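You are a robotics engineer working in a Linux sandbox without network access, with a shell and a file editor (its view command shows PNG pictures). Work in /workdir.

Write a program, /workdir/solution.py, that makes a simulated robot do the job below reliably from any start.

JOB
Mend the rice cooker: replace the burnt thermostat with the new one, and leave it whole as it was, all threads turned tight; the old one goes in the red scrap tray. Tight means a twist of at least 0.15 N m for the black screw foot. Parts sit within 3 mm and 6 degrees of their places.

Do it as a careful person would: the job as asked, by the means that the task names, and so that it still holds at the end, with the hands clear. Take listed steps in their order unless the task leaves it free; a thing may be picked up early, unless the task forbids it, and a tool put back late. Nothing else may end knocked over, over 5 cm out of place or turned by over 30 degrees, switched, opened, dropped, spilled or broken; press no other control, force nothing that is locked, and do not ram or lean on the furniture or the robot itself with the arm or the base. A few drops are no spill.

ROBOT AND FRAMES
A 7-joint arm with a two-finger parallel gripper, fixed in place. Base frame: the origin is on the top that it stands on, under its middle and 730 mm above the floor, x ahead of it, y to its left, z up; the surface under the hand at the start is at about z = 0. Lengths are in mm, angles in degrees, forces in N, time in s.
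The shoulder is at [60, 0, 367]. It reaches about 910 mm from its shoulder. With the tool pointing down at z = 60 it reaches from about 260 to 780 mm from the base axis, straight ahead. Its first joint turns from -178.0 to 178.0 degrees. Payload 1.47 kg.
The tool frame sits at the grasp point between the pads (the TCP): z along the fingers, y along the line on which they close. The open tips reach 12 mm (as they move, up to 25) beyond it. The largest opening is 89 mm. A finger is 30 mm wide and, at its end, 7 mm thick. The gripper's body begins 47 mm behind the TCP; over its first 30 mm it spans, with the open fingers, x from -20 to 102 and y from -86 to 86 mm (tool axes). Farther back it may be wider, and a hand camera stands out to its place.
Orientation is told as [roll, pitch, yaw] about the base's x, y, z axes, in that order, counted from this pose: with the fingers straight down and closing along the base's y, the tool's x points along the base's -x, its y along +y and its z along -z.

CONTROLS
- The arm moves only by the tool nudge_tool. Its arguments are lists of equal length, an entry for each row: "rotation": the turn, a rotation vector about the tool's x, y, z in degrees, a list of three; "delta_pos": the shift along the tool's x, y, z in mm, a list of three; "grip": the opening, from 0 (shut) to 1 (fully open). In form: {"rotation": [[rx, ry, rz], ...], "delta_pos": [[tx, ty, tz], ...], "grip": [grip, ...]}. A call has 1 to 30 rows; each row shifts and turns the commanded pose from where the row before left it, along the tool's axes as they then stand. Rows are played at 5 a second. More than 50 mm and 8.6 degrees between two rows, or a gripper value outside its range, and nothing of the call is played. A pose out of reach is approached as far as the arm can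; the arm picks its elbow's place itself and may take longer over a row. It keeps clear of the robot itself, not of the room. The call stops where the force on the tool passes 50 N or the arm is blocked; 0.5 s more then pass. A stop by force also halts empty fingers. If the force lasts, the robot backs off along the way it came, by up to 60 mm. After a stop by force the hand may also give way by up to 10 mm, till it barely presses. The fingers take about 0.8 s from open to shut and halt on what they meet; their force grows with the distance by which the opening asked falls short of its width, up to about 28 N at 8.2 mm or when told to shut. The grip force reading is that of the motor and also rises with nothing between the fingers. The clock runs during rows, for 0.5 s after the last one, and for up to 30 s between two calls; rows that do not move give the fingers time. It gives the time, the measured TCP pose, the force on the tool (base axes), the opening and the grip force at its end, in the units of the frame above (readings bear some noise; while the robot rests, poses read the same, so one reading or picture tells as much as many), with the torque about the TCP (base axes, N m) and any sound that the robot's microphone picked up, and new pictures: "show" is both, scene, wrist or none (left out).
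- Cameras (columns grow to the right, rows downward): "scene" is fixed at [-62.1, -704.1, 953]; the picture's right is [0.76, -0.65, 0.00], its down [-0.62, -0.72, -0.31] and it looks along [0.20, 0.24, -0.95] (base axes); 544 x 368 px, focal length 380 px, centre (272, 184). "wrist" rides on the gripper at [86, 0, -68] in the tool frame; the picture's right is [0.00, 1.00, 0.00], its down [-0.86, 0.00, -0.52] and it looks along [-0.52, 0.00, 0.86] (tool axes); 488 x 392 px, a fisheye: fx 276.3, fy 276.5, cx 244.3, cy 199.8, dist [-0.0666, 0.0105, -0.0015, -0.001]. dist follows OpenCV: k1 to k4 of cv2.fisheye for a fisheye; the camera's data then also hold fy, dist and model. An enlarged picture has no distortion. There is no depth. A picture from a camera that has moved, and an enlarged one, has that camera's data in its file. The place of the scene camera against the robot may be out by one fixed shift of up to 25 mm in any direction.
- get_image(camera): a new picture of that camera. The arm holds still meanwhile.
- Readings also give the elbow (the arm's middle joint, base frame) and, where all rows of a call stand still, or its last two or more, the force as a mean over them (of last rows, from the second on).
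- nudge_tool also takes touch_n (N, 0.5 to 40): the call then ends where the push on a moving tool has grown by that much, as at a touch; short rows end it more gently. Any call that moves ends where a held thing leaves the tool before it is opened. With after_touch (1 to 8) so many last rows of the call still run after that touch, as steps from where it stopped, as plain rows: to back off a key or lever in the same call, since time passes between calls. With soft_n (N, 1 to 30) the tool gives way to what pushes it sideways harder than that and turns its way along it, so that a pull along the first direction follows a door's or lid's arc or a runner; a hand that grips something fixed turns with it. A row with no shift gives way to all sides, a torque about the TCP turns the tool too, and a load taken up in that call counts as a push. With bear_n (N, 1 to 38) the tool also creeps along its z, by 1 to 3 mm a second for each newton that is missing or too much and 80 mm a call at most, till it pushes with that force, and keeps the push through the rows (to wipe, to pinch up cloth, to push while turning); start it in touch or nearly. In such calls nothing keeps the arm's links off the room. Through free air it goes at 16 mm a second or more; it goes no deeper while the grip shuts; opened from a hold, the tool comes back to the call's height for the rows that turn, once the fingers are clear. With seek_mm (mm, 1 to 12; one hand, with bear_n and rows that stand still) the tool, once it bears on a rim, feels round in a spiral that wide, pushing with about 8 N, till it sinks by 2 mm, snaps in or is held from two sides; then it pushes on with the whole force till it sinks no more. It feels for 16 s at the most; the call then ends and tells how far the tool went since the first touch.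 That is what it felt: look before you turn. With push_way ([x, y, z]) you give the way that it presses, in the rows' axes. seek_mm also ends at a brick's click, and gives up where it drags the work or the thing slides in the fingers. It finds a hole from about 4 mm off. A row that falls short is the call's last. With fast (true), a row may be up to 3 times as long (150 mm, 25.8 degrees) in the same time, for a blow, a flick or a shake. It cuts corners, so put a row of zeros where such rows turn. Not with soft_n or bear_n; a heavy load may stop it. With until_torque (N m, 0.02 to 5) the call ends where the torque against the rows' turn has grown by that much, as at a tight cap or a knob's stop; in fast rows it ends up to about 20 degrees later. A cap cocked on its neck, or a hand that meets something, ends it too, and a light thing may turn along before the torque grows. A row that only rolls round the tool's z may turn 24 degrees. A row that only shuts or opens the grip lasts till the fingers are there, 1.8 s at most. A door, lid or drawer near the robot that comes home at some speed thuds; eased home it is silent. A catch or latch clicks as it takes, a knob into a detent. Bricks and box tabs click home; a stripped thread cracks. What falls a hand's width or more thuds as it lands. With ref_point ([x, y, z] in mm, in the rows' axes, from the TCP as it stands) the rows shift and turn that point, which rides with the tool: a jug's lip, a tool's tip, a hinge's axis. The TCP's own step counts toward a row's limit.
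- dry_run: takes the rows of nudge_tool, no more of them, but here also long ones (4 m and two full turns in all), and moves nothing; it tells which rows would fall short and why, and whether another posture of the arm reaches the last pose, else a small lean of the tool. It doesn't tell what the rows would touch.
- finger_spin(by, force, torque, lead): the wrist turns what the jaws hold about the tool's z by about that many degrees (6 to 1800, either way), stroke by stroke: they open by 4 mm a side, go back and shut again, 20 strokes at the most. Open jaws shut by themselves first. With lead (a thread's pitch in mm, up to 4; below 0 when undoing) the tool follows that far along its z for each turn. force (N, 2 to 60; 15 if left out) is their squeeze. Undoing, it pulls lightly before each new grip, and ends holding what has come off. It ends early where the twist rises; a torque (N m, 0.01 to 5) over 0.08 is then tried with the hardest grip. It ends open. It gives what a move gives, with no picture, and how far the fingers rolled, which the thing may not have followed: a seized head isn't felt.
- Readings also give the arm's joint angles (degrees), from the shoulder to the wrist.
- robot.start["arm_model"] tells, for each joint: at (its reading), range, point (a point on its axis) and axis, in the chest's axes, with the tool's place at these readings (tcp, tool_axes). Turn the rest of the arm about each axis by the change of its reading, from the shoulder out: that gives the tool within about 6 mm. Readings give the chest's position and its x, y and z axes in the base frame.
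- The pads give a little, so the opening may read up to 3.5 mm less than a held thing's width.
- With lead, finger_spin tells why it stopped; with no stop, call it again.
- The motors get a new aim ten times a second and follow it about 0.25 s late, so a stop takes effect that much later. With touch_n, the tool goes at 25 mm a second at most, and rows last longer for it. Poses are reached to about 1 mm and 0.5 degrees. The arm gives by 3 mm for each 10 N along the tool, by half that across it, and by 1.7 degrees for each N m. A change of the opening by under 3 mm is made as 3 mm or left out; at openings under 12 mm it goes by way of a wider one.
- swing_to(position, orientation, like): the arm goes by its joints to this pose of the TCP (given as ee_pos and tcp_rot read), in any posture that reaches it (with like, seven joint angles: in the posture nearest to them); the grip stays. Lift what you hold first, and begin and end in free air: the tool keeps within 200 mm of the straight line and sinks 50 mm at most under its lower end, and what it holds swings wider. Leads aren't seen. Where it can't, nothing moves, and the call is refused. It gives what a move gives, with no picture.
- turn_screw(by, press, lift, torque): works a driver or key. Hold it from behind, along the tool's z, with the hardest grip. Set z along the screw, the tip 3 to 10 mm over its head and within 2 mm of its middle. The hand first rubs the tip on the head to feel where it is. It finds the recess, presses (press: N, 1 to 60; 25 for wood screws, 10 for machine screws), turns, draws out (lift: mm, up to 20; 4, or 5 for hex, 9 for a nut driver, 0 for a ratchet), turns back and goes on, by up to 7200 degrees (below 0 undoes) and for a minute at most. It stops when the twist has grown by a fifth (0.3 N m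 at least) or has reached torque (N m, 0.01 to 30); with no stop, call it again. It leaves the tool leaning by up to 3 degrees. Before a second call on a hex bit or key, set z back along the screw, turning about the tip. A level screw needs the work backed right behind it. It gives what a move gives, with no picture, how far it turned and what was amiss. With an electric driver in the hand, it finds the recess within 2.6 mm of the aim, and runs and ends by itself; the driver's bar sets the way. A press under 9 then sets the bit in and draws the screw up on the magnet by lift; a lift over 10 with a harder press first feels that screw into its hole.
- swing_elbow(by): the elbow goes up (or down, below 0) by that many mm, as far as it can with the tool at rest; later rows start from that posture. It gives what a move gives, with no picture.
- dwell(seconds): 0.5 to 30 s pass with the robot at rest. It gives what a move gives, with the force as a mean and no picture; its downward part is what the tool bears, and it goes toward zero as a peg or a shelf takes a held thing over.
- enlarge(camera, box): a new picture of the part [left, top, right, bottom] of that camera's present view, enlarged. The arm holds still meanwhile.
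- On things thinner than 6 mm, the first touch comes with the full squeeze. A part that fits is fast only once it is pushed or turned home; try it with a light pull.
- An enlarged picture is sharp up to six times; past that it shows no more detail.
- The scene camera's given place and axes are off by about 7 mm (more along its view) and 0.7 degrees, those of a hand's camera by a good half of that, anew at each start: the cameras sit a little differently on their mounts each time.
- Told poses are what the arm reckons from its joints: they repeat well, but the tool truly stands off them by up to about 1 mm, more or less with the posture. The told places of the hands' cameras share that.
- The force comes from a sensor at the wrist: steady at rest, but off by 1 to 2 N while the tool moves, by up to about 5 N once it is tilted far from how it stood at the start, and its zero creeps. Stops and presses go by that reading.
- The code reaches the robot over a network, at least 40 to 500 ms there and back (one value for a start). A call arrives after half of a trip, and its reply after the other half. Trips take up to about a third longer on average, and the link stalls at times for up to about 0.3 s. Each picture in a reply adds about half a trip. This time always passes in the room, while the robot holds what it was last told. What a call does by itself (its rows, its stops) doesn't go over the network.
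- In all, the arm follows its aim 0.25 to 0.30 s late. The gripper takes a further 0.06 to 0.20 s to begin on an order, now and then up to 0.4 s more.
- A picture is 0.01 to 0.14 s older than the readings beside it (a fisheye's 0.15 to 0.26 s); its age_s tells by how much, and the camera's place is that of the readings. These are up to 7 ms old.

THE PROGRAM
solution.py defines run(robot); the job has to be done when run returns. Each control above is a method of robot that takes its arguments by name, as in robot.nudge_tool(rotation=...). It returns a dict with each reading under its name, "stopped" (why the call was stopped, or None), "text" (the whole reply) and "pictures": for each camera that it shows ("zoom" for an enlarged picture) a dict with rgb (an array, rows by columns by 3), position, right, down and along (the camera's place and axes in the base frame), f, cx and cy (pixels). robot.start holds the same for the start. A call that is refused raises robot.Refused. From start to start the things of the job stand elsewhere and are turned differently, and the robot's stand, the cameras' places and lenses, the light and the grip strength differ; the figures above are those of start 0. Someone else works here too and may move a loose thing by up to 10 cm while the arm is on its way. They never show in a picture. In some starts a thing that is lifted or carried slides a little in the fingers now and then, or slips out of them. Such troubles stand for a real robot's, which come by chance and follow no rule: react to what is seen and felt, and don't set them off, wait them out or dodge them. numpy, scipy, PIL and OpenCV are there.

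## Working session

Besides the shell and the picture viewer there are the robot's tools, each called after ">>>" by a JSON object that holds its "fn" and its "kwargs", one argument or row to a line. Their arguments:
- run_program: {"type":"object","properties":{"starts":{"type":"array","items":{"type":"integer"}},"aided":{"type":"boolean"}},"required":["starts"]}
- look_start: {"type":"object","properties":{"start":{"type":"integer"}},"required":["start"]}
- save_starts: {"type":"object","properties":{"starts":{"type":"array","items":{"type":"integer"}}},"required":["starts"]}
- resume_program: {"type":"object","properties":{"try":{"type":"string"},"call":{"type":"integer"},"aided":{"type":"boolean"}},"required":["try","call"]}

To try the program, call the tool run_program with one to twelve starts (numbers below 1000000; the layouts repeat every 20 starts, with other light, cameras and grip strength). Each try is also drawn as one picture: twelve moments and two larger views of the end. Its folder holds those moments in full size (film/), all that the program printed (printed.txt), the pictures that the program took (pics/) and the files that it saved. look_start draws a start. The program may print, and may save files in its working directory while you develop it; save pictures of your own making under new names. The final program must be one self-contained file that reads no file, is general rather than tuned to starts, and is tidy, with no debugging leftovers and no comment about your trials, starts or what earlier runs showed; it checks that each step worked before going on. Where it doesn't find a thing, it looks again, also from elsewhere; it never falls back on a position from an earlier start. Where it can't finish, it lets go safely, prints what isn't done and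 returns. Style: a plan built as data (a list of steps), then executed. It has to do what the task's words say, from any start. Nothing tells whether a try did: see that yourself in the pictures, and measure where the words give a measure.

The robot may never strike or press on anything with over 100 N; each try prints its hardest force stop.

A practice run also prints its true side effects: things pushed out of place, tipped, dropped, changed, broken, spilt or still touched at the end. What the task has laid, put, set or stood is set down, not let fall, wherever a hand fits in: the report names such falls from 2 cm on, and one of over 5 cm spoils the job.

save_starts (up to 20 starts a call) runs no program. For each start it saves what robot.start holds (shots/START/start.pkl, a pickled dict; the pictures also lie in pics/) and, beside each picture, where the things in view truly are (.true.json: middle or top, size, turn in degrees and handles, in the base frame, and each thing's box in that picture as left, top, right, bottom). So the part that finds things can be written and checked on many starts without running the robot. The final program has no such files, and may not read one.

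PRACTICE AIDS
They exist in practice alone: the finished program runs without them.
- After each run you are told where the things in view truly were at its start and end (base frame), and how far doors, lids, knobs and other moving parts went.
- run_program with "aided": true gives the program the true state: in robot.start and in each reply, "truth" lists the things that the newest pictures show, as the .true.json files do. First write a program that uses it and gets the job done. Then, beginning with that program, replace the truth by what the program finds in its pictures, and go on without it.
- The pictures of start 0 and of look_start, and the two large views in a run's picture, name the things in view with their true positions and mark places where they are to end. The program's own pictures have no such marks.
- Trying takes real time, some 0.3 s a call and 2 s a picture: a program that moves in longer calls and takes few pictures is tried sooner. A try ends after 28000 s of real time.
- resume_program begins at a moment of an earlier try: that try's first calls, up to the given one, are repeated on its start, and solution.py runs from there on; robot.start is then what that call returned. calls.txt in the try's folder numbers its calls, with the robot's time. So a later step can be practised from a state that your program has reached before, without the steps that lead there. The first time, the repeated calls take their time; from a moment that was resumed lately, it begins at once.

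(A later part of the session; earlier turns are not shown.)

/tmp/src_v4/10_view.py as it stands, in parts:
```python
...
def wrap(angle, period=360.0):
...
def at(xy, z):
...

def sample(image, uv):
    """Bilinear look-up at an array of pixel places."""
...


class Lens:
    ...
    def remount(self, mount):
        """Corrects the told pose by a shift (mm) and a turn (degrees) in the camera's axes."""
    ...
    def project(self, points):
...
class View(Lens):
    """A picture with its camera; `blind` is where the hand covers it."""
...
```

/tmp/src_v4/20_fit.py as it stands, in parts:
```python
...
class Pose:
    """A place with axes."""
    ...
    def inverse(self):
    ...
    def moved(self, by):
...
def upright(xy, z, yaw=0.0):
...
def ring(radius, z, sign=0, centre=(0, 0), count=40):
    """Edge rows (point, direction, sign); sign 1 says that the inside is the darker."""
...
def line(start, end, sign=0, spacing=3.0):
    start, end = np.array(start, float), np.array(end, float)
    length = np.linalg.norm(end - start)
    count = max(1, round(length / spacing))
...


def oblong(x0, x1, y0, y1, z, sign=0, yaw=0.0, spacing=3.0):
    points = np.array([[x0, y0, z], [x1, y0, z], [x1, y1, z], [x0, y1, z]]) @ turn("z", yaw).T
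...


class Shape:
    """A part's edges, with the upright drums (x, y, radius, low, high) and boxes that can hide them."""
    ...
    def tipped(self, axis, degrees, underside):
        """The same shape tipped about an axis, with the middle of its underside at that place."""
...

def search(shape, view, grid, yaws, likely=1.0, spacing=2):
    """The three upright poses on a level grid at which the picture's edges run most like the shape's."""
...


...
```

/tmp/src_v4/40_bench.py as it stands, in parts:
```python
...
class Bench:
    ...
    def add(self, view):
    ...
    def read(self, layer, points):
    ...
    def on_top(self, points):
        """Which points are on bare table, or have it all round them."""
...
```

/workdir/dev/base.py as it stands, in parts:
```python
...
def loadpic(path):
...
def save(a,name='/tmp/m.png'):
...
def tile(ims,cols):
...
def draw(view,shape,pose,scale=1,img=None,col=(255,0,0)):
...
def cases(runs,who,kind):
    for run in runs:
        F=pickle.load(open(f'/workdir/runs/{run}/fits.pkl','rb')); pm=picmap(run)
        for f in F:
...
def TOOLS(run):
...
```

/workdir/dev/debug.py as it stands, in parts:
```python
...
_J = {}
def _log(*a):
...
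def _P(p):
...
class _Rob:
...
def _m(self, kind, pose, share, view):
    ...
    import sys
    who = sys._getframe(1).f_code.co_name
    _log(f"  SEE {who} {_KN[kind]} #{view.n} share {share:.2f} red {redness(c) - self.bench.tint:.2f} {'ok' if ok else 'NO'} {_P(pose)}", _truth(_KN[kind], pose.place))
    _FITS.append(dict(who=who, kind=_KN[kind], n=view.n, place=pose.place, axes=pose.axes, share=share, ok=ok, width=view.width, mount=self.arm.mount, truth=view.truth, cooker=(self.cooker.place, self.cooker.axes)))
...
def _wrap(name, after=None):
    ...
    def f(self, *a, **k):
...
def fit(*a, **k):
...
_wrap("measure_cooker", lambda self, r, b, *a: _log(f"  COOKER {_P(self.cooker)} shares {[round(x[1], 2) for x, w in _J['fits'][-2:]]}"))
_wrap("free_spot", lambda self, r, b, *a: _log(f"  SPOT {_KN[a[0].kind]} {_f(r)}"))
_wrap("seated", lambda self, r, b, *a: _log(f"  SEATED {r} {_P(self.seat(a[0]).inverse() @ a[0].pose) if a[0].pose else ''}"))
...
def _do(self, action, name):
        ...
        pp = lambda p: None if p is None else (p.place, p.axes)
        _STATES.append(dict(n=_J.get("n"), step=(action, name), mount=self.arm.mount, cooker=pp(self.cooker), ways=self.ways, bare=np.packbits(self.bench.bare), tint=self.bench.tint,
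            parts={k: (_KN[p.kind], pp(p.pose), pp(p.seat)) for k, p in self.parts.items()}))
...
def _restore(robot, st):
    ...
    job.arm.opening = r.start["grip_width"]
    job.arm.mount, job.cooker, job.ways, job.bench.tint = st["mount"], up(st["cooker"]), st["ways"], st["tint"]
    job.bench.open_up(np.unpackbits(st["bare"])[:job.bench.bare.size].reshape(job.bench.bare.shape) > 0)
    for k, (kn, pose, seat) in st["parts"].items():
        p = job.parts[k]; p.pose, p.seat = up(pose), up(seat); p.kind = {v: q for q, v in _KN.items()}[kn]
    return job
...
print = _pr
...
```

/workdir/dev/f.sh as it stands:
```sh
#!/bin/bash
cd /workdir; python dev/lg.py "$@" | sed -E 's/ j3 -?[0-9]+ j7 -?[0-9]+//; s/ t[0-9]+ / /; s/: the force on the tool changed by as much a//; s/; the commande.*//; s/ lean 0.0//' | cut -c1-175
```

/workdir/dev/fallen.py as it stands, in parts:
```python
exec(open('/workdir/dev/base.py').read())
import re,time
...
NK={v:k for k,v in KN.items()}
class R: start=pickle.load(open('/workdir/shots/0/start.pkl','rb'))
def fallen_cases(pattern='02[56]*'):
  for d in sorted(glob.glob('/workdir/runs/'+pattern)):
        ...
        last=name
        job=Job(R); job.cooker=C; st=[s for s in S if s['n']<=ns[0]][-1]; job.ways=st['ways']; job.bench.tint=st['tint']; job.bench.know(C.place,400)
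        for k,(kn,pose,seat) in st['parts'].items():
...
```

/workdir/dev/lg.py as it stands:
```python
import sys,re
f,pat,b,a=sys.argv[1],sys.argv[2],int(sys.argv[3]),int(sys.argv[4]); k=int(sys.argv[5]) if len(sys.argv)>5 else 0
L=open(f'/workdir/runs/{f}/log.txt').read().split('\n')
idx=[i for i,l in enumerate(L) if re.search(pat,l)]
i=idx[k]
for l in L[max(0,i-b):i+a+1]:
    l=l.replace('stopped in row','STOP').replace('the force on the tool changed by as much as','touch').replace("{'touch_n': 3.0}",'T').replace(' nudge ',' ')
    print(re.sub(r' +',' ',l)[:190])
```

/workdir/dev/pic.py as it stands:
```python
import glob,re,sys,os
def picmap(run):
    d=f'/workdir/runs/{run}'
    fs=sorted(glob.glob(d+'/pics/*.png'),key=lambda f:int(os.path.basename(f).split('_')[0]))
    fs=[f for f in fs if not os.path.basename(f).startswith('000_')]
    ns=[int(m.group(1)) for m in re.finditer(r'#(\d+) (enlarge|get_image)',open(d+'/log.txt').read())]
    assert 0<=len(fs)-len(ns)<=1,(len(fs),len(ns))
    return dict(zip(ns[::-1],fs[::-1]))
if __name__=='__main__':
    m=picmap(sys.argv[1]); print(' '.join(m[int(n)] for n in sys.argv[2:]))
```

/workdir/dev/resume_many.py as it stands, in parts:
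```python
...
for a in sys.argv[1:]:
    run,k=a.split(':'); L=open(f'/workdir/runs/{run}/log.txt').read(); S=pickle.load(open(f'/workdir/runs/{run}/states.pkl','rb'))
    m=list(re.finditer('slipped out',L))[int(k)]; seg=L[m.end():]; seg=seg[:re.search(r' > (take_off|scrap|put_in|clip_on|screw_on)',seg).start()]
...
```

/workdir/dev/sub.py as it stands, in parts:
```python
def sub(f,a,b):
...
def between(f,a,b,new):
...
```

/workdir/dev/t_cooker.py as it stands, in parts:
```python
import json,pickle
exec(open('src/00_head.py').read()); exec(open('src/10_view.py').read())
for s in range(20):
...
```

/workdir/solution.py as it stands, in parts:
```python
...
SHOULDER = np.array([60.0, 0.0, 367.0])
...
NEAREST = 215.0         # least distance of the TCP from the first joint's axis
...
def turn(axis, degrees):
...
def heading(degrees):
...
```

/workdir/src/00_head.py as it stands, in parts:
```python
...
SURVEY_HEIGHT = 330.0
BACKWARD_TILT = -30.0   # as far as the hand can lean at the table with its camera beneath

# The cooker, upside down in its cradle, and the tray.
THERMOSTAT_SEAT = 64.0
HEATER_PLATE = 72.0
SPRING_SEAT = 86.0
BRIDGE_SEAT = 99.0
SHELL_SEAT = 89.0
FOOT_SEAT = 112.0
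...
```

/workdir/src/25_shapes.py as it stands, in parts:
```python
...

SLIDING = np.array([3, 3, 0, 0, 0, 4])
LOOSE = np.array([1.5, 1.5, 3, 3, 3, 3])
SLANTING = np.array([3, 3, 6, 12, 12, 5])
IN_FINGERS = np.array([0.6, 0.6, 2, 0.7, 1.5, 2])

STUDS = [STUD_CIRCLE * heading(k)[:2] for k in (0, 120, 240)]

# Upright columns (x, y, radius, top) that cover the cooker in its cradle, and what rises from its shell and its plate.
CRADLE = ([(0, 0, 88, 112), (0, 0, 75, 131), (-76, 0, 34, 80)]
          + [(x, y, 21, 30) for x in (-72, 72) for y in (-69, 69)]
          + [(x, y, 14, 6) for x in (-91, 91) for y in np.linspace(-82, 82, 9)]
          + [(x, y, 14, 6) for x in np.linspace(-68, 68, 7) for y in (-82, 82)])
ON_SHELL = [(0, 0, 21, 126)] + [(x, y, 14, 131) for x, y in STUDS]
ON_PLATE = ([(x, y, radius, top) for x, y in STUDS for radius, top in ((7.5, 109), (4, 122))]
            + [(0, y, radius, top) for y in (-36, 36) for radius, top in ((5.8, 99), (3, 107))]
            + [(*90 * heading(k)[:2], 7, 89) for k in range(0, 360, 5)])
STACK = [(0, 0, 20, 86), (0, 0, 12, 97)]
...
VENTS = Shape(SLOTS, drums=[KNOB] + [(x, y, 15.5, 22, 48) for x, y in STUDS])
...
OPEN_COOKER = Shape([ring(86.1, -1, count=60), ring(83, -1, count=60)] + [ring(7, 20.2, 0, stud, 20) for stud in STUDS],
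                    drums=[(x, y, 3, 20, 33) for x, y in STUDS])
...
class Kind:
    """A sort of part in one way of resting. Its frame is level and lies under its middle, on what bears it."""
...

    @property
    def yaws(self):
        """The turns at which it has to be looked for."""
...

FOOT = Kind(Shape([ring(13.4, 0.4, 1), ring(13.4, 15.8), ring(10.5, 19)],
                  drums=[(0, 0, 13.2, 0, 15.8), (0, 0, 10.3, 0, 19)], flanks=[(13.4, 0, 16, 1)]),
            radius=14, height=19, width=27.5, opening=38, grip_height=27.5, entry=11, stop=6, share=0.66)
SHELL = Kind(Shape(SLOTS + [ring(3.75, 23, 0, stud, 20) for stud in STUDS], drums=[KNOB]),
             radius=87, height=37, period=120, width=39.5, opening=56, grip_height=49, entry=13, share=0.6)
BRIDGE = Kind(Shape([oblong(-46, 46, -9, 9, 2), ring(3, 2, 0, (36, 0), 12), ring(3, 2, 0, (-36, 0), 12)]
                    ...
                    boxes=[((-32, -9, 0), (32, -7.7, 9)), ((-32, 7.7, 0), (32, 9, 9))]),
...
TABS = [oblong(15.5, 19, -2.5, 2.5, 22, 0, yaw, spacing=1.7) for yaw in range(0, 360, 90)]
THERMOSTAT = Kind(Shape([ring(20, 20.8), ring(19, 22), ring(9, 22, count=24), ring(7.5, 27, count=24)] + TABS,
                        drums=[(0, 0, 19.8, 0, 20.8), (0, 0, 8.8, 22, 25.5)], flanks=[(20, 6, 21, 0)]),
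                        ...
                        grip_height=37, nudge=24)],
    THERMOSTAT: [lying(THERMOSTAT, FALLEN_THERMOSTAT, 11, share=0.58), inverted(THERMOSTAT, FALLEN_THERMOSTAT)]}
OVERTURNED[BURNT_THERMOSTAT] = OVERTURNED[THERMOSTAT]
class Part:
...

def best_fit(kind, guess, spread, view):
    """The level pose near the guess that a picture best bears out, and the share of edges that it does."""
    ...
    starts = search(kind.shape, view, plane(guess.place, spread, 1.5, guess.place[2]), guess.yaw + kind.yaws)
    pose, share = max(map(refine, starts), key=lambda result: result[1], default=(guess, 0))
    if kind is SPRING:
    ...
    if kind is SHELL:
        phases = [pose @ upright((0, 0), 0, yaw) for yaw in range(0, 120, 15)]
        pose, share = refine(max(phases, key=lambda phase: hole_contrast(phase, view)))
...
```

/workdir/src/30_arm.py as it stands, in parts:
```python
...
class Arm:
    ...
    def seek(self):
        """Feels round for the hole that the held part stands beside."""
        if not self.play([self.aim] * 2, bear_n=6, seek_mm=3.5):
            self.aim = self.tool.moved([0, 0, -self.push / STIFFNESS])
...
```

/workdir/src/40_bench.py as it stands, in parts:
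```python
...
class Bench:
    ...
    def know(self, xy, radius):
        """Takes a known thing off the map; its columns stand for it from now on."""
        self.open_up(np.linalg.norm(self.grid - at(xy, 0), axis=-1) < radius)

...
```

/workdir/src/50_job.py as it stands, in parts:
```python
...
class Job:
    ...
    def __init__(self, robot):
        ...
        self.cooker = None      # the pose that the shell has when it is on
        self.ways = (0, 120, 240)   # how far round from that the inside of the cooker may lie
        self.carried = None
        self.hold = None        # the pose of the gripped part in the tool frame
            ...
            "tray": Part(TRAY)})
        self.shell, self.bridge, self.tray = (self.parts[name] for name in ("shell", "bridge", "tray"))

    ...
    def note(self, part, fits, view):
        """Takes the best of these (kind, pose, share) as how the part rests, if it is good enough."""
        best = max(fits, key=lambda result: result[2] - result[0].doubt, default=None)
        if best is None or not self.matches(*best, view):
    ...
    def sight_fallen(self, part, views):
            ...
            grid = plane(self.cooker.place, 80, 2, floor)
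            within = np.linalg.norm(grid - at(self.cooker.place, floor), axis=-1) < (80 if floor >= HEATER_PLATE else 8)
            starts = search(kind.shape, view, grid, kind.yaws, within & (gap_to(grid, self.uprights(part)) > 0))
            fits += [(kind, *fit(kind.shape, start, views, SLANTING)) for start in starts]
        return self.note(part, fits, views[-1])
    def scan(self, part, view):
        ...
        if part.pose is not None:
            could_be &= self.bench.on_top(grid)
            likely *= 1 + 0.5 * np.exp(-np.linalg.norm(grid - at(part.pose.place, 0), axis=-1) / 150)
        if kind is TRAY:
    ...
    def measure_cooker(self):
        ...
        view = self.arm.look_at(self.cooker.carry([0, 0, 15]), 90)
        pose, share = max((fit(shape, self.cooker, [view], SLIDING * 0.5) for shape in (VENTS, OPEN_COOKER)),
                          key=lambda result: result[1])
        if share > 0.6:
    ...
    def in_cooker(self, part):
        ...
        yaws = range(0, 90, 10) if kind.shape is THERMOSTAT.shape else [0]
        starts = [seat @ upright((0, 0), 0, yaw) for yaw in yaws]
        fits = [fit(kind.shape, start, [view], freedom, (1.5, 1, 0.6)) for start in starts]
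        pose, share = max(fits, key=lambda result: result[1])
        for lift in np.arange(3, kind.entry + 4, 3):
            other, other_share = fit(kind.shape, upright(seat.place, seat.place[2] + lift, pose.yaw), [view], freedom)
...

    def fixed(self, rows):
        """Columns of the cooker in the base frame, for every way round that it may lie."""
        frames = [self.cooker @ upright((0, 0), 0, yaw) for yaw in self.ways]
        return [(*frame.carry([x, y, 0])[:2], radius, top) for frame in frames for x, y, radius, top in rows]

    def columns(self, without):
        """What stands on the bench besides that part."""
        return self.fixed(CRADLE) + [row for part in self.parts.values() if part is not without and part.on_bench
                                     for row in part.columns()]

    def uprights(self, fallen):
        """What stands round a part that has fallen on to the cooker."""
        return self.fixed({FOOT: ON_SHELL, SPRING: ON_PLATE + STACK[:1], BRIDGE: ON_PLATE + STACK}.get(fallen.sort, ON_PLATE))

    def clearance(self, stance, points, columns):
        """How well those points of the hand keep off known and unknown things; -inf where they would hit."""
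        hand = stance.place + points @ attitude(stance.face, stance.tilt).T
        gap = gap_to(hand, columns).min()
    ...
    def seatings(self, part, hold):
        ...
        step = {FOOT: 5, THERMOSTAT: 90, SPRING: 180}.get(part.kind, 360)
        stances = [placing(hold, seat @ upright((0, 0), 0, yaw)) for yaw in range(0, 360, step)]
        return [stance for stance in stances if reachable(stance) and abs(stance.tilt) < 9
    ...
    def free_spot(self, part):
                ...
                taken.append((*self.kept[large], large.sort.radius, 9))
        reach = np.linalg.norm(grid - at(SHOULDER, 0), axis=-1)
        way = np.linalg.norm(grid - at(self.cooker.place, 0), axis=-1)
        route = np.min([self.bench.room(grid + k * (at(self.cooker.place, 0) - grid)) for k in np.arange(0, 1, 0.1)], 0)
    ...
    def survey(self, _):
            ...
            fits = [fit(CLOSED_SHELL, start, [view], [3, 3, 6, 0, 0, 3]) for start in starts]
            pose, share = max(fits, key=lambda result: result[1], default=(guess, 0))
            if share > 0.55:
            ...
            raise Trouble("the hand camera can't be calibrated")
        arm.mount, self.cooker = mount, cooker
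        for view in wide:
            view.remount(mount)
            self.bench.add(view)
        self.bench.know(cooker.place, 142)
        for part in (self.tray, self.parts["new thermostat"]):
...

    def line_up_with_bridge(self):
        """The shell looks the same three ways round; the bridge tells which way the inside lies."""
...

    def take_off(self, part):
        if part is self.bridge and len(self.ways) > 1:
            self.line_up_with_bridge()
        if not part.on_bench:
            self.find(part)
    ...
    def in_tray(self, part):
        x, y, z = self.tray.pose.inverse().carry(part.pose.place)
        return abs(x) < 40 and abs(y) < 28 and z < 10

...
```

>>> {"fn": "resume_program", "kwargs": {
  "try": "026_start144",
  "call": 296
}}

```text
start 144: the program ran to its end; ended at 1065 s after 317 calls; force stops 0; side effects: none; picture: runs/028_start144/film.png
truly, at the start (base frame, mm): new thermostat middle [134.0, -578.0, 14.0], turned -134.0 degrees; cream base shell middle [267.0, -330.0, 107.0], turned -90.0 degrees; black screw foot middle [327.0, -330.0, 121.0], turned -90.0 degrees; black screw foot middle [237.0, -382.0, 121.0], turned -90.0 degrees; black screw foot middle [237.0, -278.0, 121.0], turned -90.0 degrees; scrap tray top [280.0, -543.0, 4.0], turned -19.0 degrees; red scrap tray middle [280.0, -543.0, 13.0], turned -19.0 degrees; rice cooker leaflet middle [547.0, -513.0, 133.0], turned -98.0 degrees
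truly, at the end (base frame, mm): new thermostat middle [134.0, -578.0, 14.0], turned -134.0 degrees; coil spring middle [168.0, -510.0, 6.0], turned -110.0 degrees; cream base shell middle [26.0, -332.0, 19.0], turned -129.0 degrees; metal bridge middle [107.0, -479.0, 5.0], turned -119.0 degrees; black screw foot middle [-4.0, -480.0, 10.0], turned -150.0 degrees; black screw foot middle [197.0, -621.0, 10.0], turned -89.0 degrees; black screw foot middle [36.0, -562.0, 10.0], turned -59.0 degrees; burnt thermostat middle [290.0, -543.0, 24.0], turned 161.0 degrees; scrap tray top [280.0, -543.0, 4.0], turned -19.0 degrees; red scrap tray middle [280.0, -543.0, 13.0], turned -19.0 degrees; rice cooker leaflet middle [547.0, -513.0, 133.0], turned -98.0 degrees; green round capacitor middle [251.0, -52.0, 25.0], turned 90.0 degrees; short white header middle [197.0, -52.0, 18.0], turned -90.0 degrees; black round capacitor middle [359.0, -52.0, 22.0], turned -90.0 degrees; large yellow transformer middle [413.0, -52.0, 27.0], turned 90.0 degrees
scrap burnt thermostat: it isn't seen in the tray
scrap burnt thermostat: the tray can't be made out
scrap burnt thermostat: the tray can't be made out
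('scrap', 'burnt thermostat') False [288.32 -544.97 4.00] yaw 0.0 lean 0.0
```

>>> {"fn": "resume_program", "kwargs": {
  "try": "026_start148",
  "call": 289
}}

```text
start 148: the program ran to its end; ended at 571 s after 27 calls; force stops 0; side effects: none; picture: runs/029_start148/film.png
truly, at the start (base frame, mm): new thermostat middle [282.0, -475.0, 14.0], turned 19.0 degrees; cream base shell middle [217.0, -280.0, 107.0], turned -90.0 degrees; black screw foot middle [277.0, -280.0, 121.0], turned -90.0 degrees; black screw foot middle [187.0, -332.0, 121.0], turned -90.0 degrees; black screw foot middle [187.0, -228.0, 121.0], turned -90.0 degrees; scrap tray top [91.0, -484.0, 4.0], turned -93.0 degrees; rice cooker leaflet middle [475.0, -342.0, 133.0], turned -103.0 degrees
truly, at the end (base frame, mm): new thermostat middle [282.0, -475.0, 14.0], turned 19.0 degrees; cream base shell middle [-23.0, -281.0, 19.0], turned -141.0 degrees; metal bridge middle [217.0, -550.0, 5.0], turned -110.0 degrees; black screw foot middle [-14.0, -431.0, 10.0], turned -44.0 degrees; black screw foot middle [115.0, -601.0, 10.0], turned -17.0 degrees; black screw foot middle [-15.0, -511.0, 10.0], turned 49.0 degrees; burnt thermostat middle [217.0, -280.0, 78.0], turned -90.0 degrees; scrap tray top [91.0, -484.0, 4.0], turned -93.0 degrees; red scrap tray middle [91.0, -484.0, 13.0], turned -93.0 degrees; rice cooker leaflet middle [475.0, -342.0, 133.0], turned -103.0 degrees
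('take_off', 'bridge') True [217.13 -550.12 0.00] yaw 70.3 lean 0.0
```

>>> {"fn": "resume_program", "kwargs": {
  "try": "026_start151",
  "call": 296
}}

```text
start 151: the program ran to its end; ended at 642 s after 61 calls; force stops 0; side effects: none; picture: runs/030_start151/film.png
truly, at the start (base frame, mm): new thermostat middle [382.0, 35.0, 14.0], turned 142.0 degrees; cream base shell middle [592.0, 214.0, 107.0], turned -135.0 degrees; black screw foot middle [634.0, 172.0, 121.0], turned -135.0 degrees; black screw foot middle [534.0, 199.0, 121.0], turned -135.0 degrees; black screw foot middle [607.0, 272.0, 121.0], turned -135.0 degrees; scrap tray top [561.0, 40.0, 4.0], turned 130.0 degrees; red scrap tray middle [561.0, 40.0, 13.0], turned 130.0 degrees; rice cooker leaflet middle [709.0, -72.0, 133.0], turned -132.0 degrees
truly, at the end (base frame, mm): new thermostat middle [382.0, 35.0, 14.0], turned 142.0 degrees; coil spring middle [600.0, 184.0, 78.0], turned 134.0 degrees; cream base shell middle [421.0, 384.0, 19.0], turned -121.0 degrees; metal bridge middle [402.0, 144.0, 5.0], turned -130.0 degrees; black screw foot middle [562.0, 405.0, 10.0], turned 52.0 degrees; black screw foot middle [332.0, 255.0, 10.0], turned 67.0 degrees; black screw foot middle [463.0, -6.0, 10.0], turned 2.0 degrees; burnt thermostat middle [592.0, 215.0, 78.0], turned -135.0 degrees; scrap tray top [561.0, 40.0, 4.0], turned 130.0 degrees; red scrap tray middle [561.0, 40.0, 13.0], turned 130.0 degrees; rice cooker leaflet middle [709.0, -72.0, 133.0], turned -132.0 degrees; green round capacitor middle [777.0, 422.0, 25.0], turned 45.0 degrees; black round capacitor middle [853.0, 346.0, 22.0], turned -135.0 degrees; short white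 header middle [739.0, 460.0, 18.0], turned -135.0 degrees; large yellow transformer middle [892.0, 308.0, 27.0], turned 45.0 degrees; large brown capacitor middle [863.0, 432.0, 32.0], turned -45.0 degrees
take_off spring: the fingers didn't close on it
take_off spring: the fingers didn't close on it
take_off spring: the fingers didn't close on it
('take_off', 'spring') False [600.07 185.28 79.94] yaw 1.6 lean 14.0
```

>>> {"fn": "resume_program", "kwargs": {
  "try": "026_start152",
  "call": 270
}}

```text
start 152: the program ran to its end; ended at 549 s after 28 calls; force stops 0; side effects: none; picture: runs/031_start152/film.png
truly, at the start (base frame, mm): new thermostat middle [461.0, -186.0, 14.0], turned -60.0 degrees; cream base shell middle [351.0, -44.0, 107.0], turned -45.0 degrees; metal bridge middle [351.0, -44.0, 103.0], turned -45.0 degrees; black screw foot middle [394.0, -2.0, 121.0], turned -45.0 degrees; black screw foot middle [367.0, -102.0, 121.0], turned -45.0 degrees; black screw foot middle [293.0, -29.0, 121.0], turned -45.0 degrees; scrap tray top [397.0, -306.0, 4.0], turned -46.0 degrees; rice cooker leaflet middle [565.0, 95.0, 133.0], turned -38.0 degrees; red scrap tray middle [397.0, -306.0, 13.0], turned -46.0 degrees
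truly, at the end (base frame, mm): new thermostat middle [461.0, -186.0, 14.0], turned -60.0 degrees; coil spring middle [352.0, -44.0, 92.0], turned -46.0 degrees; cream base shell middle [210.0, -275.0, 19.0], turned -70.0 degrees; metal bridge middle [551.0, -145.0, 5.0], turned 170.0 degrees; black screw foot middle [502.0, -255.0, 10.0], turned 4.0 degrees; black screw foot middle [522.0, -325.0, 10.0], turned 10.0 degrees; black screw foot middle [581.0, -256.0, 10.0], turned 74.0 degrees; burnt thermostat middle [351.0, -44.0, 78.0], turned -45.0 degrees; scrap tray top [397.0, -306.0, 4.0], turned -46.0 degrees; red scrap tray middle [397.0, -306.0, 13.0], turned -46.0 degrees; rice cooker leaflet middle [565.0, 95.0, 133.0], turned -38.0 degrees
('take_off', 'bridge') True [551.65 -144.68 0.00] yaw -10.3 lean 0.0
```

```bash
cd /workdir; grep -E "^!!|SEE|^ > " runs/028_start144/log.txt | cut -c1-130 | head -40; echo; dev/f.sh 030_start151 "didn't close" 9 0 | head -12
```

```text
 > scrap ['burnt thermostat']
  SEE note tray #3 share 0.99 red 1.00 ok [279.12 -542.70 0.00] yaw 160.9 lean 0.0 
  SEE note new-lying #4 share 0.35 red 0.86 NO [294.93 -581.06 4.00] yaw 71.3 lean 0.0 
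  SEE in_cooker burnt #7 share 0.43 red 0.59 NO [266.74 -330.30 64.81] yaw 150.4 lean 0.6 
 > retrieve ['burnt thermostat']
  SEE note new-lying #13 share 0.77 red 0.38 ok [265.98 -332.34 63.66] yaw 86.2 lean 1.0 
 > park []
 > release []
  SEE note new-lying #32 share 0.87 red 0.84 ok [376.48 -480.68 0.00] yaw 69.9 lean 0.0 
 > pick ['burnt thermostat']
  SEE note tray #40 share 0.65 red 1.04 ok [288.93 -545.16 0.00] yaw 160.9 lean 0.0 
 > release []
 > hunt ['tray']
  SEE note tray #61 share 0.37 red 0.80 NO [307.91 -552.65 0.00] yaw 160.9 lean 0.0 
  SEE note tray #62 share 0.20 red 0.07 NO [209.79 -550.61 0.00] yaw -159.1 lean 0.0 
  SEE note tray #76 share 0.66 red 0.99 NO [261.72 -552.93 0.00] yaw 71.0 lean 0.0 
  SEE note tray #77 share 0.22 red 0.35 NO [220.37 -556.80 0.00] yaw 120.9 lean 0.0 
  SEE note tray #82 share 0.15 red 0.04 NO [79.87 -478.82 0.00] yaw 72.2 lean 0.0 
  SEE note tray #90 share 0.43 red 1.05 ok [285.73 -518.01 0.00] yaw 160.8 lean 0.0 
 > hunt ['tray']
  SEE note tray #98 share 0.21 red 0.02 NO [209.56 -566.15 0.00] yaw 112.7 lean 0.0 
  SEE note tray #102 share 0.18 red 0.10 NO [210.32 -563.21 0.00] yaw -176.1 lean 0.0 
  SEE note tray #112 share 0.29 red 1.01 NO [318.02 -557.65 0.00] yaw 160.3 lean 0.0 
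  SEE note tray #133 share 0.46 red 1.17 ok [274.11 -526.26 0.00] yaw -109.3 lean 0.0 
  SEE note tray #135 share 0.75 red 0.99 ok [269.77 -539.26 0.00] yaw 160.9 lean 0.0 
  SEE note new-lying #136 share 0.57 red 0.76 NO [288.20 -545.16 4.00] yaw 71.0 lean 0.0 
!! scrap burnt thermostat: it isn't seen in the tray
 > recover []
 > scrap ['burnt thermostat']
 > hunt ['tray']
  SEE note tray #146 share 0.36 red 0.83 NO [310.26 -553.12 0.00] yaw 160.9 lean 0.0 
  SEE note tray #151 share 0.41 red 0.64 ok [279.57 -565.58 0.00] yaw -109.4 lean 0.0 
 > hunt ['tray']
  SEE note tray #159 share 0.16 red 0.11 NO [212.50 -563.58 0.00] yaw -177.2 lean 0.0 
  SEE note tray #163 share 0.37 red 0.81 NO [309.54 -553.46 0.00] yaw 160.9 lean 0.0 
  SEE note tray #164 share 0.23 red -0.01 NO [354.07 -428.26 0.00] yaw -132.8 lean 0.0 
  SEE note tray #175 share 0.21 red 0.07 NO [226.17 -487.03 0.00] yaw -20.3 lean 0.0 
  SEE note tray #182 share 0.29 red 0.92 NO [318.86 -556.57 0.00] yaw 161.7 lean 0.0 
  SEE note tray #183 share 0.18 red 0.55 NO [215.86 -569.77 0.00] yaw -157.2 lean 0.0 
  SEE note tray #192 share 0.51 red 1.08 ok [287.63 -518.57 0.00] yaw 160.8 lean 0.0 

 #9 n15 p[593.0 214.4 219.8] r[-0.2 -0.1 151.9] F[-0.3 0.1 0.2] Tz-0.01 w88.9 g0.1 
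 #10 enlarge [131, 46, 366, 281]
 SEE note spring #10 share 0.69 red 0.06 ok [595.81 181.56 74.72] yaw 4.0 lean 15.1 
 #11 n1 p[592.9 214.4 219.6] r[-0.2 -0.1 151.9] F[-0.3 0.1 0.3] Tz-0.02 w30.8 g0.0 
 #12 n3 p[602.7 175.6 220.1] r[0.0 -15.1 133.6] F[-0.1 0.5 0.6] Tz0.02 w30.8 g0.1 
 #13 n8 p[602.4 174.9 121.8] r[0.1 -15.1 133.7] F[-0.1 0.1 0.5] Tz0.0 w30.8 g0.0 
 #14 n4 p[602.3 175.3 108.5] r[0.1 -15.0 133.7] F[0.0 0.0 0.6] Tz0.0 w30.8 g0.1 T 
 #15 n1 p[603.1 175.4 110.6] r[-0.1 -14.9 133.7] F[0.1 0.0 2.7] Tz-0.01 w12.9 g0.1 
 #16 n3 p[603.1 175.4 110.6] r[-0.1 -14.9 133.7] F[0.3 0.1 3.8] Tz-0.01 w12.9 g0.0 
!! take_off spring: the fingers didn't close on it
```

```bash
cd /workdir && cat > /tmp/a.py <<'E'
exec(open('/workdir/dev/base.py').read())
import re
PLATE=Shape([oblong(-105,105,-96,96,6-89,spacing=6)],drums=[(0,0,88,-89,20)])
ims=[]
for d in sorted(glob.glob('/workdir/runs/02[46]*')):
    run=d.split('/')[-1]; pm=picmap(run); L=open(d+'/log.txt').read(); T=TOOLS(run); S=pickle.load(open(d+'/states.pkl','rb'))
    seg=L[:L.index('> hunt')]; ns=[int(x) for x in re.findall(r'#(\d+) get_image',seg)][-3:]
    vs=[View(loadpic(pm[n]),S[0]['mount'],[T[n].carry(corners(*b)) for b in hand_boxes(88)]) for n in ns]
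    C=Pose(*S[0]['cooker']); r=[fit(PLATE,C@upright((0,0),0,w),vs,np.array([1,1,1,0,0,1.]),(4,3,2)) for w in (0,120,240)]
    print(run[-3:],S[-1]['ways'],[round(x[1],2) for x in r],end=' | ')
    if len(ims)<3: ims.append(draw(vs[0],PLATE,max(r,key=lambda x:x[1])[0],2)[60:500,270:720])
save(tile(ims,3))
E
python /tmp/a.py
```

```text
124 (0,) [0.24, 0.13, 0.14] | 125 (0,) [0.18, 0.12, 0.12] | 126 (0,) [0.23, 0.16, 0.16] | 127 (0,) [0.21, 0.13, 0.14] | 128 (0,) [0.16, 0.13, 0.14] | 129 (0,) [0.23, 0.11, 0.13] | 130 (0,) [0.25, 0.15, 0.14] | 131 (240,) [0.14, 0.13, 0.31] | 133 (0,) [0.25, 0.14, 0.14] | 137 (0,) [0.27, 0.14, 0.12] | 138 (0,) [0.29, 0.16, 0.13] | 142 (0,) [0.23, 0.18, 0.17] | 140 (0,) [0.27, 0.14, 0.13] | 141 (0,) [0.22, 0.15, 0.15] | 143 (0,) [0.2, 0.15, 0.15] | 144 (0,) [0.18, 0.13, 0.16] | 145 (0,) [0.2, 0.1, 0.13] | 146 (0,) [0.24, 0.13, 0.14] | 147 (0,) [0.22, 0.13, 0.14] | 148 (0, 120, 240) [0.26, 0.15, 0.14] | 149 (0,) [0.18, 0.12, 0.11] | 150 (0, 120, 240) [0.28, 0.16, 0.17] | 151 (240,) [0.16, 0.14, 0.28] | 152 (0, 120, 240) [0.25, 0.12, 0.12] | 
```

View /tmp/m.png

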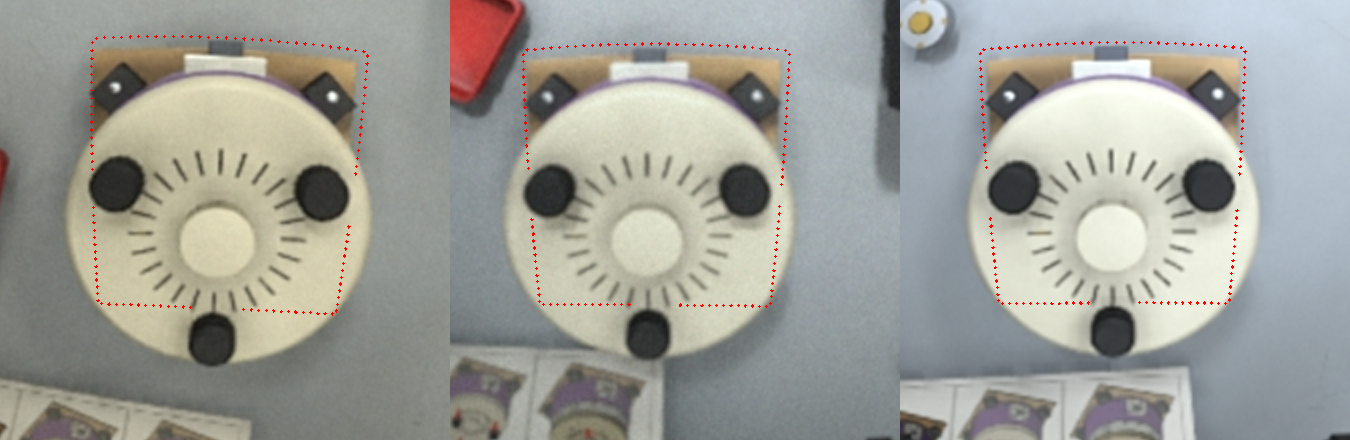

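```bash
cd /workdir && cat > /tmp/a.py <<'E'
exec(open('/workdir/dev/base.py').read())
import re
CL=np.vstack([ring(9,30-89,0,(x,y),8)[:,:3] for x in (-72,72) for y in (-69,69)])
for d in sorted(glob.glob('/workdir/runs/0[12][46]*')):
    run=d.split('/')[-1]
    try: pm=picmap(run); L=open(d+'/log.txt').read(); T=TOOLS(run); F=pickle.load(open(d+'/fits.pkl','rb'))
    except Exception: continue
    if '> hunt' not in L: continue
    seg=L[:L.index('> hunt')]; ns=[int(x) for x in re.findall(r'#(\d+) get_image',seg)][-3:]
    vs=[View(loadpic(pm[n]),F[0]['mount']) for n in ns]
    C=Pose(*F[0]['cooker']); b=[f for f in F if f['kind']=='bridge' and f['who']=='in_cooker']
    way=b and round(wrap(Pose(b[0]['place'],b[0]['axes']).yaw-C.yaw-90-120,360)/120+1)%3
    r=[np.mean([sample(v.tone,v.project((C@upright((0,0),0,w)).carry(CL))).mean() for v in vs]) for w in (0,120,240)]
    s=sorted(r); print(run[-3:],'ok' if way==np.argmin(r) else f'?{way},{np.argmin(r)}',round(s[1]-s[0],1),end=' | ')
E
python /tmp/a.py
```

```text
124 ok 1.2 | 125 ok 1.2 | 126 ok 1.4 | 127 ok 1.2 | 128 ok 1.4 | 129 ok 1.3 | 130 ok 1.4 | 131 ok 1.3 | 133 ok 1.1 | 137 ok 1.3 | 138 ok 1.2 | 142 ok 1.3 | 140 ok 1.4 | 141 ok 1.4 | 143 ok 1.3 | 144 ok 1.3 | 145 ok 1.2 | 146 ok 1.2 | 147 ok 1.3 | 148 ok 1.1 | 149 ok 1.4 | Traceback (most recent call last):
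  File "/tmp/a.py", line 14, in <module>
    s=sorted(r); print(run[-3:],'ok' if way==np.argmin(r) else f'?{way},{np.argmin(r)}',round(s[1]-s[0],1),end=' | ')
                                        ^^^^^^^^^^^^^^^^^
ValueError: The truth value of an empty array is ambiguous. Use `array.size > 0` to check that an array is not empty.
```

```bash
cd /workdir && cat > /tmp/e.py <<'E'
exec(open('/workdir/dev/sub.py').read())
sub('50_job.py','''        self.ways = (0, 120, 240)   # how far round from that the inside of the cooker may lie
''','')
between('50_job.py','    def line_up_with_bridge(self):','    def take_off','')
sub('50_job.py','''        if part is self.bridge and len(self.ways) > 1:
            self.line_up_with_bridge()
''','')
between('50_job.py','    def fixed(self, rows):','    def clearance','''    def fixed(self, rows):
        """Columns of the cooker in the base frame."""
        return [(*self.cooker.carry([x, y, 0])[:2], radius, top) for x, y, radius, top in rows]

    def columns(self, without):
        """What stands on the bench besides that part and what it holds."""
        others = [part for part in self.parts.values() if part is not without and part.on_bench]
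        if without is self.tray:
            others = [part for part in others if not self.in_tray(part)]
        return self.fixed(CRADLE) + [row for part in others for row in part.columns()]

    def uprights(self, fallen):
        """What stands round a part that has fallen on to the cooker."""
        rows = {FOOT: ON_SHELL, SPRING: ON_PLATE + STACK[:1], BRIDGE: ON_PLATE + STACK}
        return self.fixed(rows.get(fallen.sort, ON_PLATE))

''')
sub('50_job.py','''        arm.mount, self.cooker = mount, cooker
        for view in wide:
            view.remount(mount)
            self.bench.add(view)
''','''        arm.mount = mount
        for view in wide:
            view.remount(mount)
            self.bench.add(view)
        self.cooker = right_way_round(cooker, wide)
''')
sub('25_shapes.py','''def best_fit(kind''','''def right_way_round(cooker, views):
    """The shell looks the same three ways round; the cradle's four black clamps tell how the inside lies."""
    tops = np.vstack([ring(9, CLAMP_TOP - SHELL_SEAT, 0, clamp, 8)[:, :3] for clamp in CLAMPS])
    return min((cooker @ upright((0, 0), 0, yaw) for yaw in (0, 120, 240)),
               key=lambda pose: sum(sample(view.tone, view.project(pose.carry(tops))).mean() for view in views))


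def best_fit(kind''')
sub('25_shapes.py','''for k in (0, 120, 240)]

# Upright''','''for k in (0, 120, 240)]
CLAMPS = [(x, y) for x in (-72, 72) for y in (-69, 69)]

# Upright''')
sub('25_shapes.py','[(x, y, 21, 30) for x in (-72, 72) for y in (-69, 69)]','[(x, y, 21, CLAMP_TOP) for x, y in CLAMPS]')
sub('00_head.py','THERMOSTAT_SEAT = 64.0','CLAMP_TOP = 30.0\nTHERMOSTAT_SEAT = 64.0')
sub('50_job.py','''            fits += [(kind, *fit(kind.shape, start, views, SLANTING)) for start in starts]''',
'''            fits += [(kind, *fit(kind.shape, start, views, freedom))
                     for start in starts for freedom in (SLIDING, SLANTING)]''')
sub('50_job.py','''key=lambda result: result[2] - result[0].doubt, default=None)''','''key=lambda result: result[2] - result[0].doubt - 0.008 * result[1].lean, default=None)''')
s=open('/workdir/dev/debug.py').read()
s=s.replace('ways=self.ways,','ways=(0,),').replace('job.arm.mount, job.cooker, job.ways, job.bench.tint = st["mount"], up(st["cooker"]), st["ways"], st["tint"]','way = upright((0, 0), 0, st["ways"][0])\n    job.arm.mount, job.cooker, job.bench.tint = st["mount"], up(st["cooker"]) @ way, st["tint"]').replace('p.pose, p.seat = up(pose), up(seat);','p.pose, p.seat = up(pose), seat and way.inverse() @ up(seat);')
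s=s.replace('who = sys._getframe(1).f_code.co_name','who = sys._getframe(1).f_code.co_name\n    who = sys._getframe(2).f_code.co_name if who == "note" else who')
s=s.replace('_wrap("free_spot"','_wrap("measure_stud", lambda self, r, b, *a: _log(f"  STUD {_P(a[0].seat)} share {_J[\'fits\'][-1][0][1]:.2f}"))\n_wrap("free_spot"')
open('/workdir/dev/debug.py','w').write(s)
s=open('/workdir/dev/fallen.py').read()
s=s.replace("job.ways=st['ways'];","job.cooker=C@upright((0,0),0,st['ways'][0]);").replace("'02[56]*'","'02[56]_*'")
open('/workdir/dev/fallen.py','w').write(s)
E
python /tmp/e.py; grep -n "ways" src/50_job.py; cat > /tmp/a.py <<'E'
exec(open('/workdir/dev/fallen.py').read())
from multiprocessing import Pool
C=[c for c in fallen_cases() if c[0]+NK[c[2].sort] not in ('145bridge','148bridge','145shell')]
def one(i):
    run,job,part,views,t,f=C[i]; t0=time.time()
    ok=job.sight_fallen(part,views); s=f"{run} {t and (t['centre'],t['tilt'])} {ok} {time.time()-t0:.0f}s"
    if ok:
        s+=f" {NK[part.kind]} {part.pose.place.round(0)} lean {part.pose.lean:.0f}"
        try:
            st,w=job.cramped_grasp(part); s+=f" | off {(st.place-part.pose.place).round(0)} tilt {st.tilt} gap {job.clearance(st,hand_points(w+6),job.uprights(part))/3:.1f}"
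        except Trouble as e: s+=' | NO GRIP'
    return s
with Pool(2) as p: print(*p.map(one,range(len(C))),sep='\n')
E
OMP_NUM_THREADS=1 python /tmp/a.py
```

```text
247:        ways = [(0, kind.width)] + [(90, part.sort.height)] * (kind.period == 360 and not kind.nudge)
249:        for (across, width), tilt in itertools.product(ways, (0, 15, -15)):
126 ([245.0, -402.0, 86.0], 0) True 17s burnt [ 246. -401.   72.] lean 1 | off [-1.  3. 34.] tilt 0 gap 5.0
140 ([218.0, -371.0, 105.0], 9) True 44s bridge [ 218. -371.  100.] lean 8 | off [ 0.  0. 27.] tilt 0 gap 4.0
140 ([177.0, -404.0, 92.0], 90) True 16s new-lying [ 180. -405.   72.] lean 2 | off [ 0.  0. 34.] tilt 0 gap 1.0
141 ([495.0, 153.0, 78.0], 180) True 9s spring [495. 152.  72.] lean 0 | off [-2.  9. 27.] tilt 0 gap 0.9
141 ([451.0, 191.0, 92.0], 90) True 17s new-lying [448. 192.  72.] lean 0 | NO GRIP
143 ([468.0, -133.0, 86.0], 0) True 16s burnt [ 468. -133.   72.] lean 0 | off [ 0.  0. 34.] tilt 0 gap 4.2
143 ([458.0, -113.0, 78.0], 180) True 9s spring [ 458. -113.   74.] lean 2 | NO GRIP
144 ([267.0, -330.0, 84.0], 91) True 16s new-lying [ 267. -332.   64.] lean 2 | off [ 0.  3. 34.] tilt 0 gap 0.4
146 ([214.0, -335.0, 84.0], 90) False 9s
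147 ([173.0, -353.0, 78.0], 0) True 9s spring [ 174. -353.   72.] lean 0 | off [ 0.  0. 31.] tilt 0 gap 1.8
149 ([316.0, -283.0, 78.0], 0) True 9s spring [ 316. -283.   76.] lean 6 | off [-7. -6. 27.] tilt 0 gap 1.4
151 ([597.0, 181.0, 78.0], 0) True 9s spring [597. 182.  72.] lean 0 | off [ 6. -7. 27.] tilt 0 gap -0.5
152 ([345.0, -35.0, 103.0], 0) True 45s bridge [346. -35.  99.] lean 0 | off [ -1. -12.  27.] tilt 0 gap 3.7
```

```bash
cd /workdir && cat > /tmp/e.py <<'E'
exec(open('/workdir/dev/sub.py').read())
sub('25_shapes.py','FALLEN_THERMOSTAT, 11, share=0.58)','FALLEN_THERMOSTAT, 11, share=0.53)')
sub('50_job.py','return abs(x) < 40 and abs(y) < 28 and z < 10','return abs(x) < 48 and abs(y) < 36 and z < 10')
sub('50_job.py','''            could_be &= self.bench.on_top(grid)
''','''            could_be &= self.bench.on_top(grid) & (distances(grid, SHOULDER) > NEAREST - 15)
''')
sub('10_view.py','''def sample(image, uv):''','''def distances(points, xy):
    """How far each point is from that place, seen from above."""
    return np.linalg.norm(points[..., :2] - xy[:2], axis=-1)


def sample(image, uv):''')
s=open('/workdir/src/50_job.py').read()
import re
s=s.replace('np.linalg.norm(grid - at(part.pose.place, 0), axis=-1)','distances(grid, part.pose.place)').replace('np.linalg.norm(grid - at(SHOULDER, 0), axis=-1)','distances(grid, SHOULDER)').replace('np.linalg.norm(grid - at(self.cooker.place, 0), axis=-1)','distances(grid, self.cooker.place)').replace('np.linalg.norm(grid - at(self.cooker.place, floor), axis=-1)','distances(grid, self.cooker.place)')
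open('/workdir/src/50_job.py','w').write(s)
sub('40_bench.py','np.linalg.norm(self.grid - at(xy, 0), axis=-1)','distances(self.grid, xy)')
sub('30_arm.py','seek_mm=3.5','seek_mm=3')
E
python /tmp/e.py; dev/build.sh; awk 'length>120{print FILENAME":"FNR": "$0}' src/*.py; python - <<'E'
import ast,re,collections
src=open('/workdir/solution.py').read(); t=ast.parse(src)
names=set()
for n in ast.walk(t):
    if isinstance(n,(ast.FunctionDef,ast.ClassDef)): names.add(n.name)
    if isinstance(n,ast.Name) and isinstance(n.ctx,ast.Store): names.add(n.id)
    if isinstance(n,ast.Attribute) and isinstance(n.ctx,ast.Store): names.add(n.attr)
    if isinstance(n,ast.alias): names.add(n.asname or n.name)
print([n for n in names if len(re.findall(r'\b'+n+r'\b',src))<2])
E
```

```text
1683 solution.py
src/20_fit.py:41:     return np.column_stack([centre[0] + radius * cos, centre[1] + radius * sin, z * one, -sin, cos, 0 * one, sign * one])
src/20_fit.py:48:     return np.array([[*(start + (k + 0.5) / count * (end - start)), *(end - start) / length, sign] for k in range(count)])
src/20_fit.py:80:             hidden |= (np.hypot(probe[..., 0] - x, probe[..., 1] - y) < radius) & (low < probe[..., 2]) & (probe[..., 2] < high)
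src/25_shapes.py:101:     return overturned(kind, shape.tipped("y", 180, (0, 0, kind.height)), period=period, righting=righting, handle=handle)
src/25_shapes.py:106: FALLEN_THERMOSTAT = Shape([ring(18.8, 0), ring(20, 1.2), ring(20, 20.8), ring(9, 22, count=24), ring(7.5, 27, count=24)],
src/25_shapes.py:175:         pose, share = max((refine(pose.moved(1.2 * heading(k))) for k in range(0, 360, 60)), key=lambda result: result[1])
src/50_job.py:17:         self.parts = {f"foot {k + 1}": Part(FOOT, upright(stud, FOOT_SEAT - SHELL_SEAT)) for k, stud in enumerate(STUDS)}
src/50_job.py:133:         freedom = {FOOT: np.array([0.4, 0.4, 3, 0, 0, 0]), SHELL: LOOSE}.get(kind, LOOSE * [0.6, 0.6, 0.5, 0.5, 0.5, kind.period > 0])
src/50_job.py:237:         stances = [stance for tilt in (0, 12, 18, 24, 30, 36, 42, -15, -28) for stance in grasps(part.kind, part.pose, tilt)]
src/50_job.py:666:         """Presses the bridge on while holding it; if it slides in the pads first, with the fingertips on its flanges."""
['__matmul__']
```

```bash
cd /workdir && cat > /tmp/e.py <<'E'
exec(open('/workdir/dev/sub.py').read())
sub('20_fit.py','''    return np.column_stack([centre[0] + radius * cos, centre[1] + radius * sin, z * one, -sin, cos, 0 * one, sign * one])''',
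'''    x, y = centre[0] + radius * cos, centre[1] + radius * sin
    return np.column_stack([x, y, z * one, -sin, cos, 0 * one, sign * one])''')
between('20_fit.py','    length = np.linalg.norm(end - start)','def oblong','''    run, length = end - start, np.linalg.norm(end - start)
    count = max(1, round(length / spacing))
    return np.array([[*(start + (k + 0.5) / count * run), *run / length, sign] for k in range(count)])


''')
sub('20_fit.py','''            hidden |= (np.hypot(probe[..., 0] - x, probe[..., 1] - y) < radius) & (low < probe[..., 2]) & (probe[..., 2] < high)''',
'''            hidden |= (distances(probe, (x, y)) < radius) & (low < probe[..., 2]) & (probe[..., 2] < high)''')
sub('20_fit.py','''def search(shape''','''def best_of(fits, default=None):
    """Of several (pose, share), the one that is best borne out."""
    return max(fits, key=lambda result: result[1], default=default)


def search(shape''')
sub('25_shapes.py','''    return overturned(kind, shape.tipped("y", 180, (0, 0, kind.height)), period=period, righting=righting, handle=handle)''',
'''    shape = shape.tipped("y", 180, (0, 0, kind.height))
    return overturned(kind, shape, period=period, righting=righting, handle=handle)''')
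sub('25_shapes.py','''FALLEN_THERMOSTAT = Shape([ring(18.8, 0), ring(20, 1.2), ring(20, 20.8), ring(9, 22, count=24), ring(7.5, 27, count=24)],''',
'''FALLEN_THERMOSTAT = Shape([ring(18.8, 0), ring(20, 1.2), ring(20, 20.8)] + NUB,''')
sub('25_shapes.py','''THERMOSTAT = Kind(Shape([ring(20, 20.8), ring(19, 22), ring(9, 22, count=24), ring(7.5, 27, count=24)] + TABS,''',
'''NUB = [ring(9, 22, count=24), ring(7.5, 27, count=24)]
THERMOSTAT = Kind(Shape([ring(20, 20.8), ring(19, 22)] + NUB + TABS,''')
sub('25_shapes.py','max(map(refine, starts), key=lambda result: result[1], default=(guess, 0))','best_of(map(refine, starts), (guess, 0))')
sub('25_shapes.py','max((refine(pose.moved(1.2 * heading(k))) for k in range(0, 360, 60)), key=lambda result: result[1])','best_of(refine(pose.moved(1.2 * heading(k))) for k in range(0, 360, 60))')
between('50_job.py','        self.parts = {f"foot','        self.shell, self.bridge','''        self.parts = {
            **{f"foot {k + 1}": Part(FOOT, upright(stud, FOOT_SEAT - SHELL_SEAT)) for k, stud in enumerate(STUDS)},
            "shell": Part(SHELL, upright((0, 0), 0)),
            "bridge": Part(BRIDGE, upright((0, 0), BRIDGE_SEAT - SHELL_SEAT, 90)),
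            "spring": Part(SPRING, upright((0, 0), SPRING_SEAT - SHELL_SEAT, 90)),
            "burnt thermostat": Part(BURNT_THERMOSTAT, upright((0, 0), THERMOSTAT_SEAT - SHELL_SEAT, 90)),
            "new thermostat": Part(THERMOSTAT, upright((0, 0), THERMOSTAT_SEAT - SHELL_SEAT, 90)),
            "tray": Part(TRAY)}
''')
sub('50_job.py','''        freedom = {FOOT: np.array([0.4, 0.4, 3, 0, 0, 0]), SHELL: LOOSE}.get(kind, LOOSE * [0.6, 0.6, 0.5, 0.5, 0.5, kind.period > 0])''',
'''        freedom = {FOOT: ON_THREAD, SHELL: LOOSE}.get(kind, NESTED * [1, 1, 1, 1, 1, kind.period > 0])''')
sub('25_shapes.py','''SLIDING = np''','''# How far a part may be from a guess: three shifts and three turns.
SLIDING = np''')
sub('25_shapes.py','''SLANTING = np''','''NESTED = np.array([0.9, 0.9, 1.5, 1.5, 1.5, 3])
ON_THREAD = np.array([0.4, 0.4, 3, 0, 0, 0])
SLANTING = np''')
sub('50_job.py','''        starts = [seat @ upright((0, 0), 0, yaw) for yaw in yaws]
        fits = [fit(kind.shape, start, [view], freedom, (1.5, 1, 0.6)) for start in starts]
        pose, share = max(fits, key=lambda result: result[1])
''','''        pose, share = best_of(fit(kind.shape, seat.turned(yaw), [view], freedom, (1.5, 1, 0.6)) for yaw in yaws)
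''')
sub('20_fit.py','''    @property
    def yaw(self):''','''    def turned(self, yaw):
        return Pose(self.place, self.axes @ turn("z", yaw))

    @property
    def yaw(self):''')
sub('50_job.py','placing(hold, seat @ upright((0, 0), 0, yaw))','placing(hold, seat.turned(yaw))')
sub('25_shapes.py','[pose @ upright((0, 0), 0, yaw) for','[pose.turned(yaw) for')
sub('25_shapes.py','(cooker @ upright((0, 0), 0, yaw) for','(cooker.turned(yaw) for')
sub('50_job.py','''        pose, share = max((fit(shape, self.cooker, [view], SLIDING * 0.5) for shape in (VENTS, OPEN_COOKER)),
                          key=lambda result: result[1])''','''        pose, share = best_of(fit(shape, self.cooker, [view], SLIDING * 0.5) for shape in (VENTS, OPEN_COOKER))''')
sub('50_job.py','max(fits, key=lambda result: result[1], default=(guess, 0))','best_of(fits, (guess, 0))')
sub('50_job.py','''        stances = [stance for tilt in (0, 12, 18, 24, 30, 36, 42, -15, -28) for stance in grasps(part.kind, part.pose, tilt)]''',
'''        stances = [stance for tilt in GRASP_TILTS for stance in grasps(part.kind, part.pose, tilt)]''')
sub('00_head.py','BACKWARD_TILT','GRASP_TILTS = (0, 12, 18, 24, 30, 36, 42, -15, -28)\nBACKWARD_TILT')
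sub('50_job.py','"""Presses the bridge on while holding it; if it slides in the pads first, with the fingertips on its flanges."""','"""Presses the bridge on while holding it or, if it slides in the pads, with the fingertips."""')
E
python /tmp/e.py; awk 'length>120{print FILENAME":"FNR": "$0}' src/*.py; dev/build.sh dev/debug.py; cp -r src /tmp/src_v5; python -c "
import runpy,os; os.chdir('/tmp'); runpy.run_path('/workdir/solution.py'); print('ok')"
```

```text
1835 solution.py
ok
```

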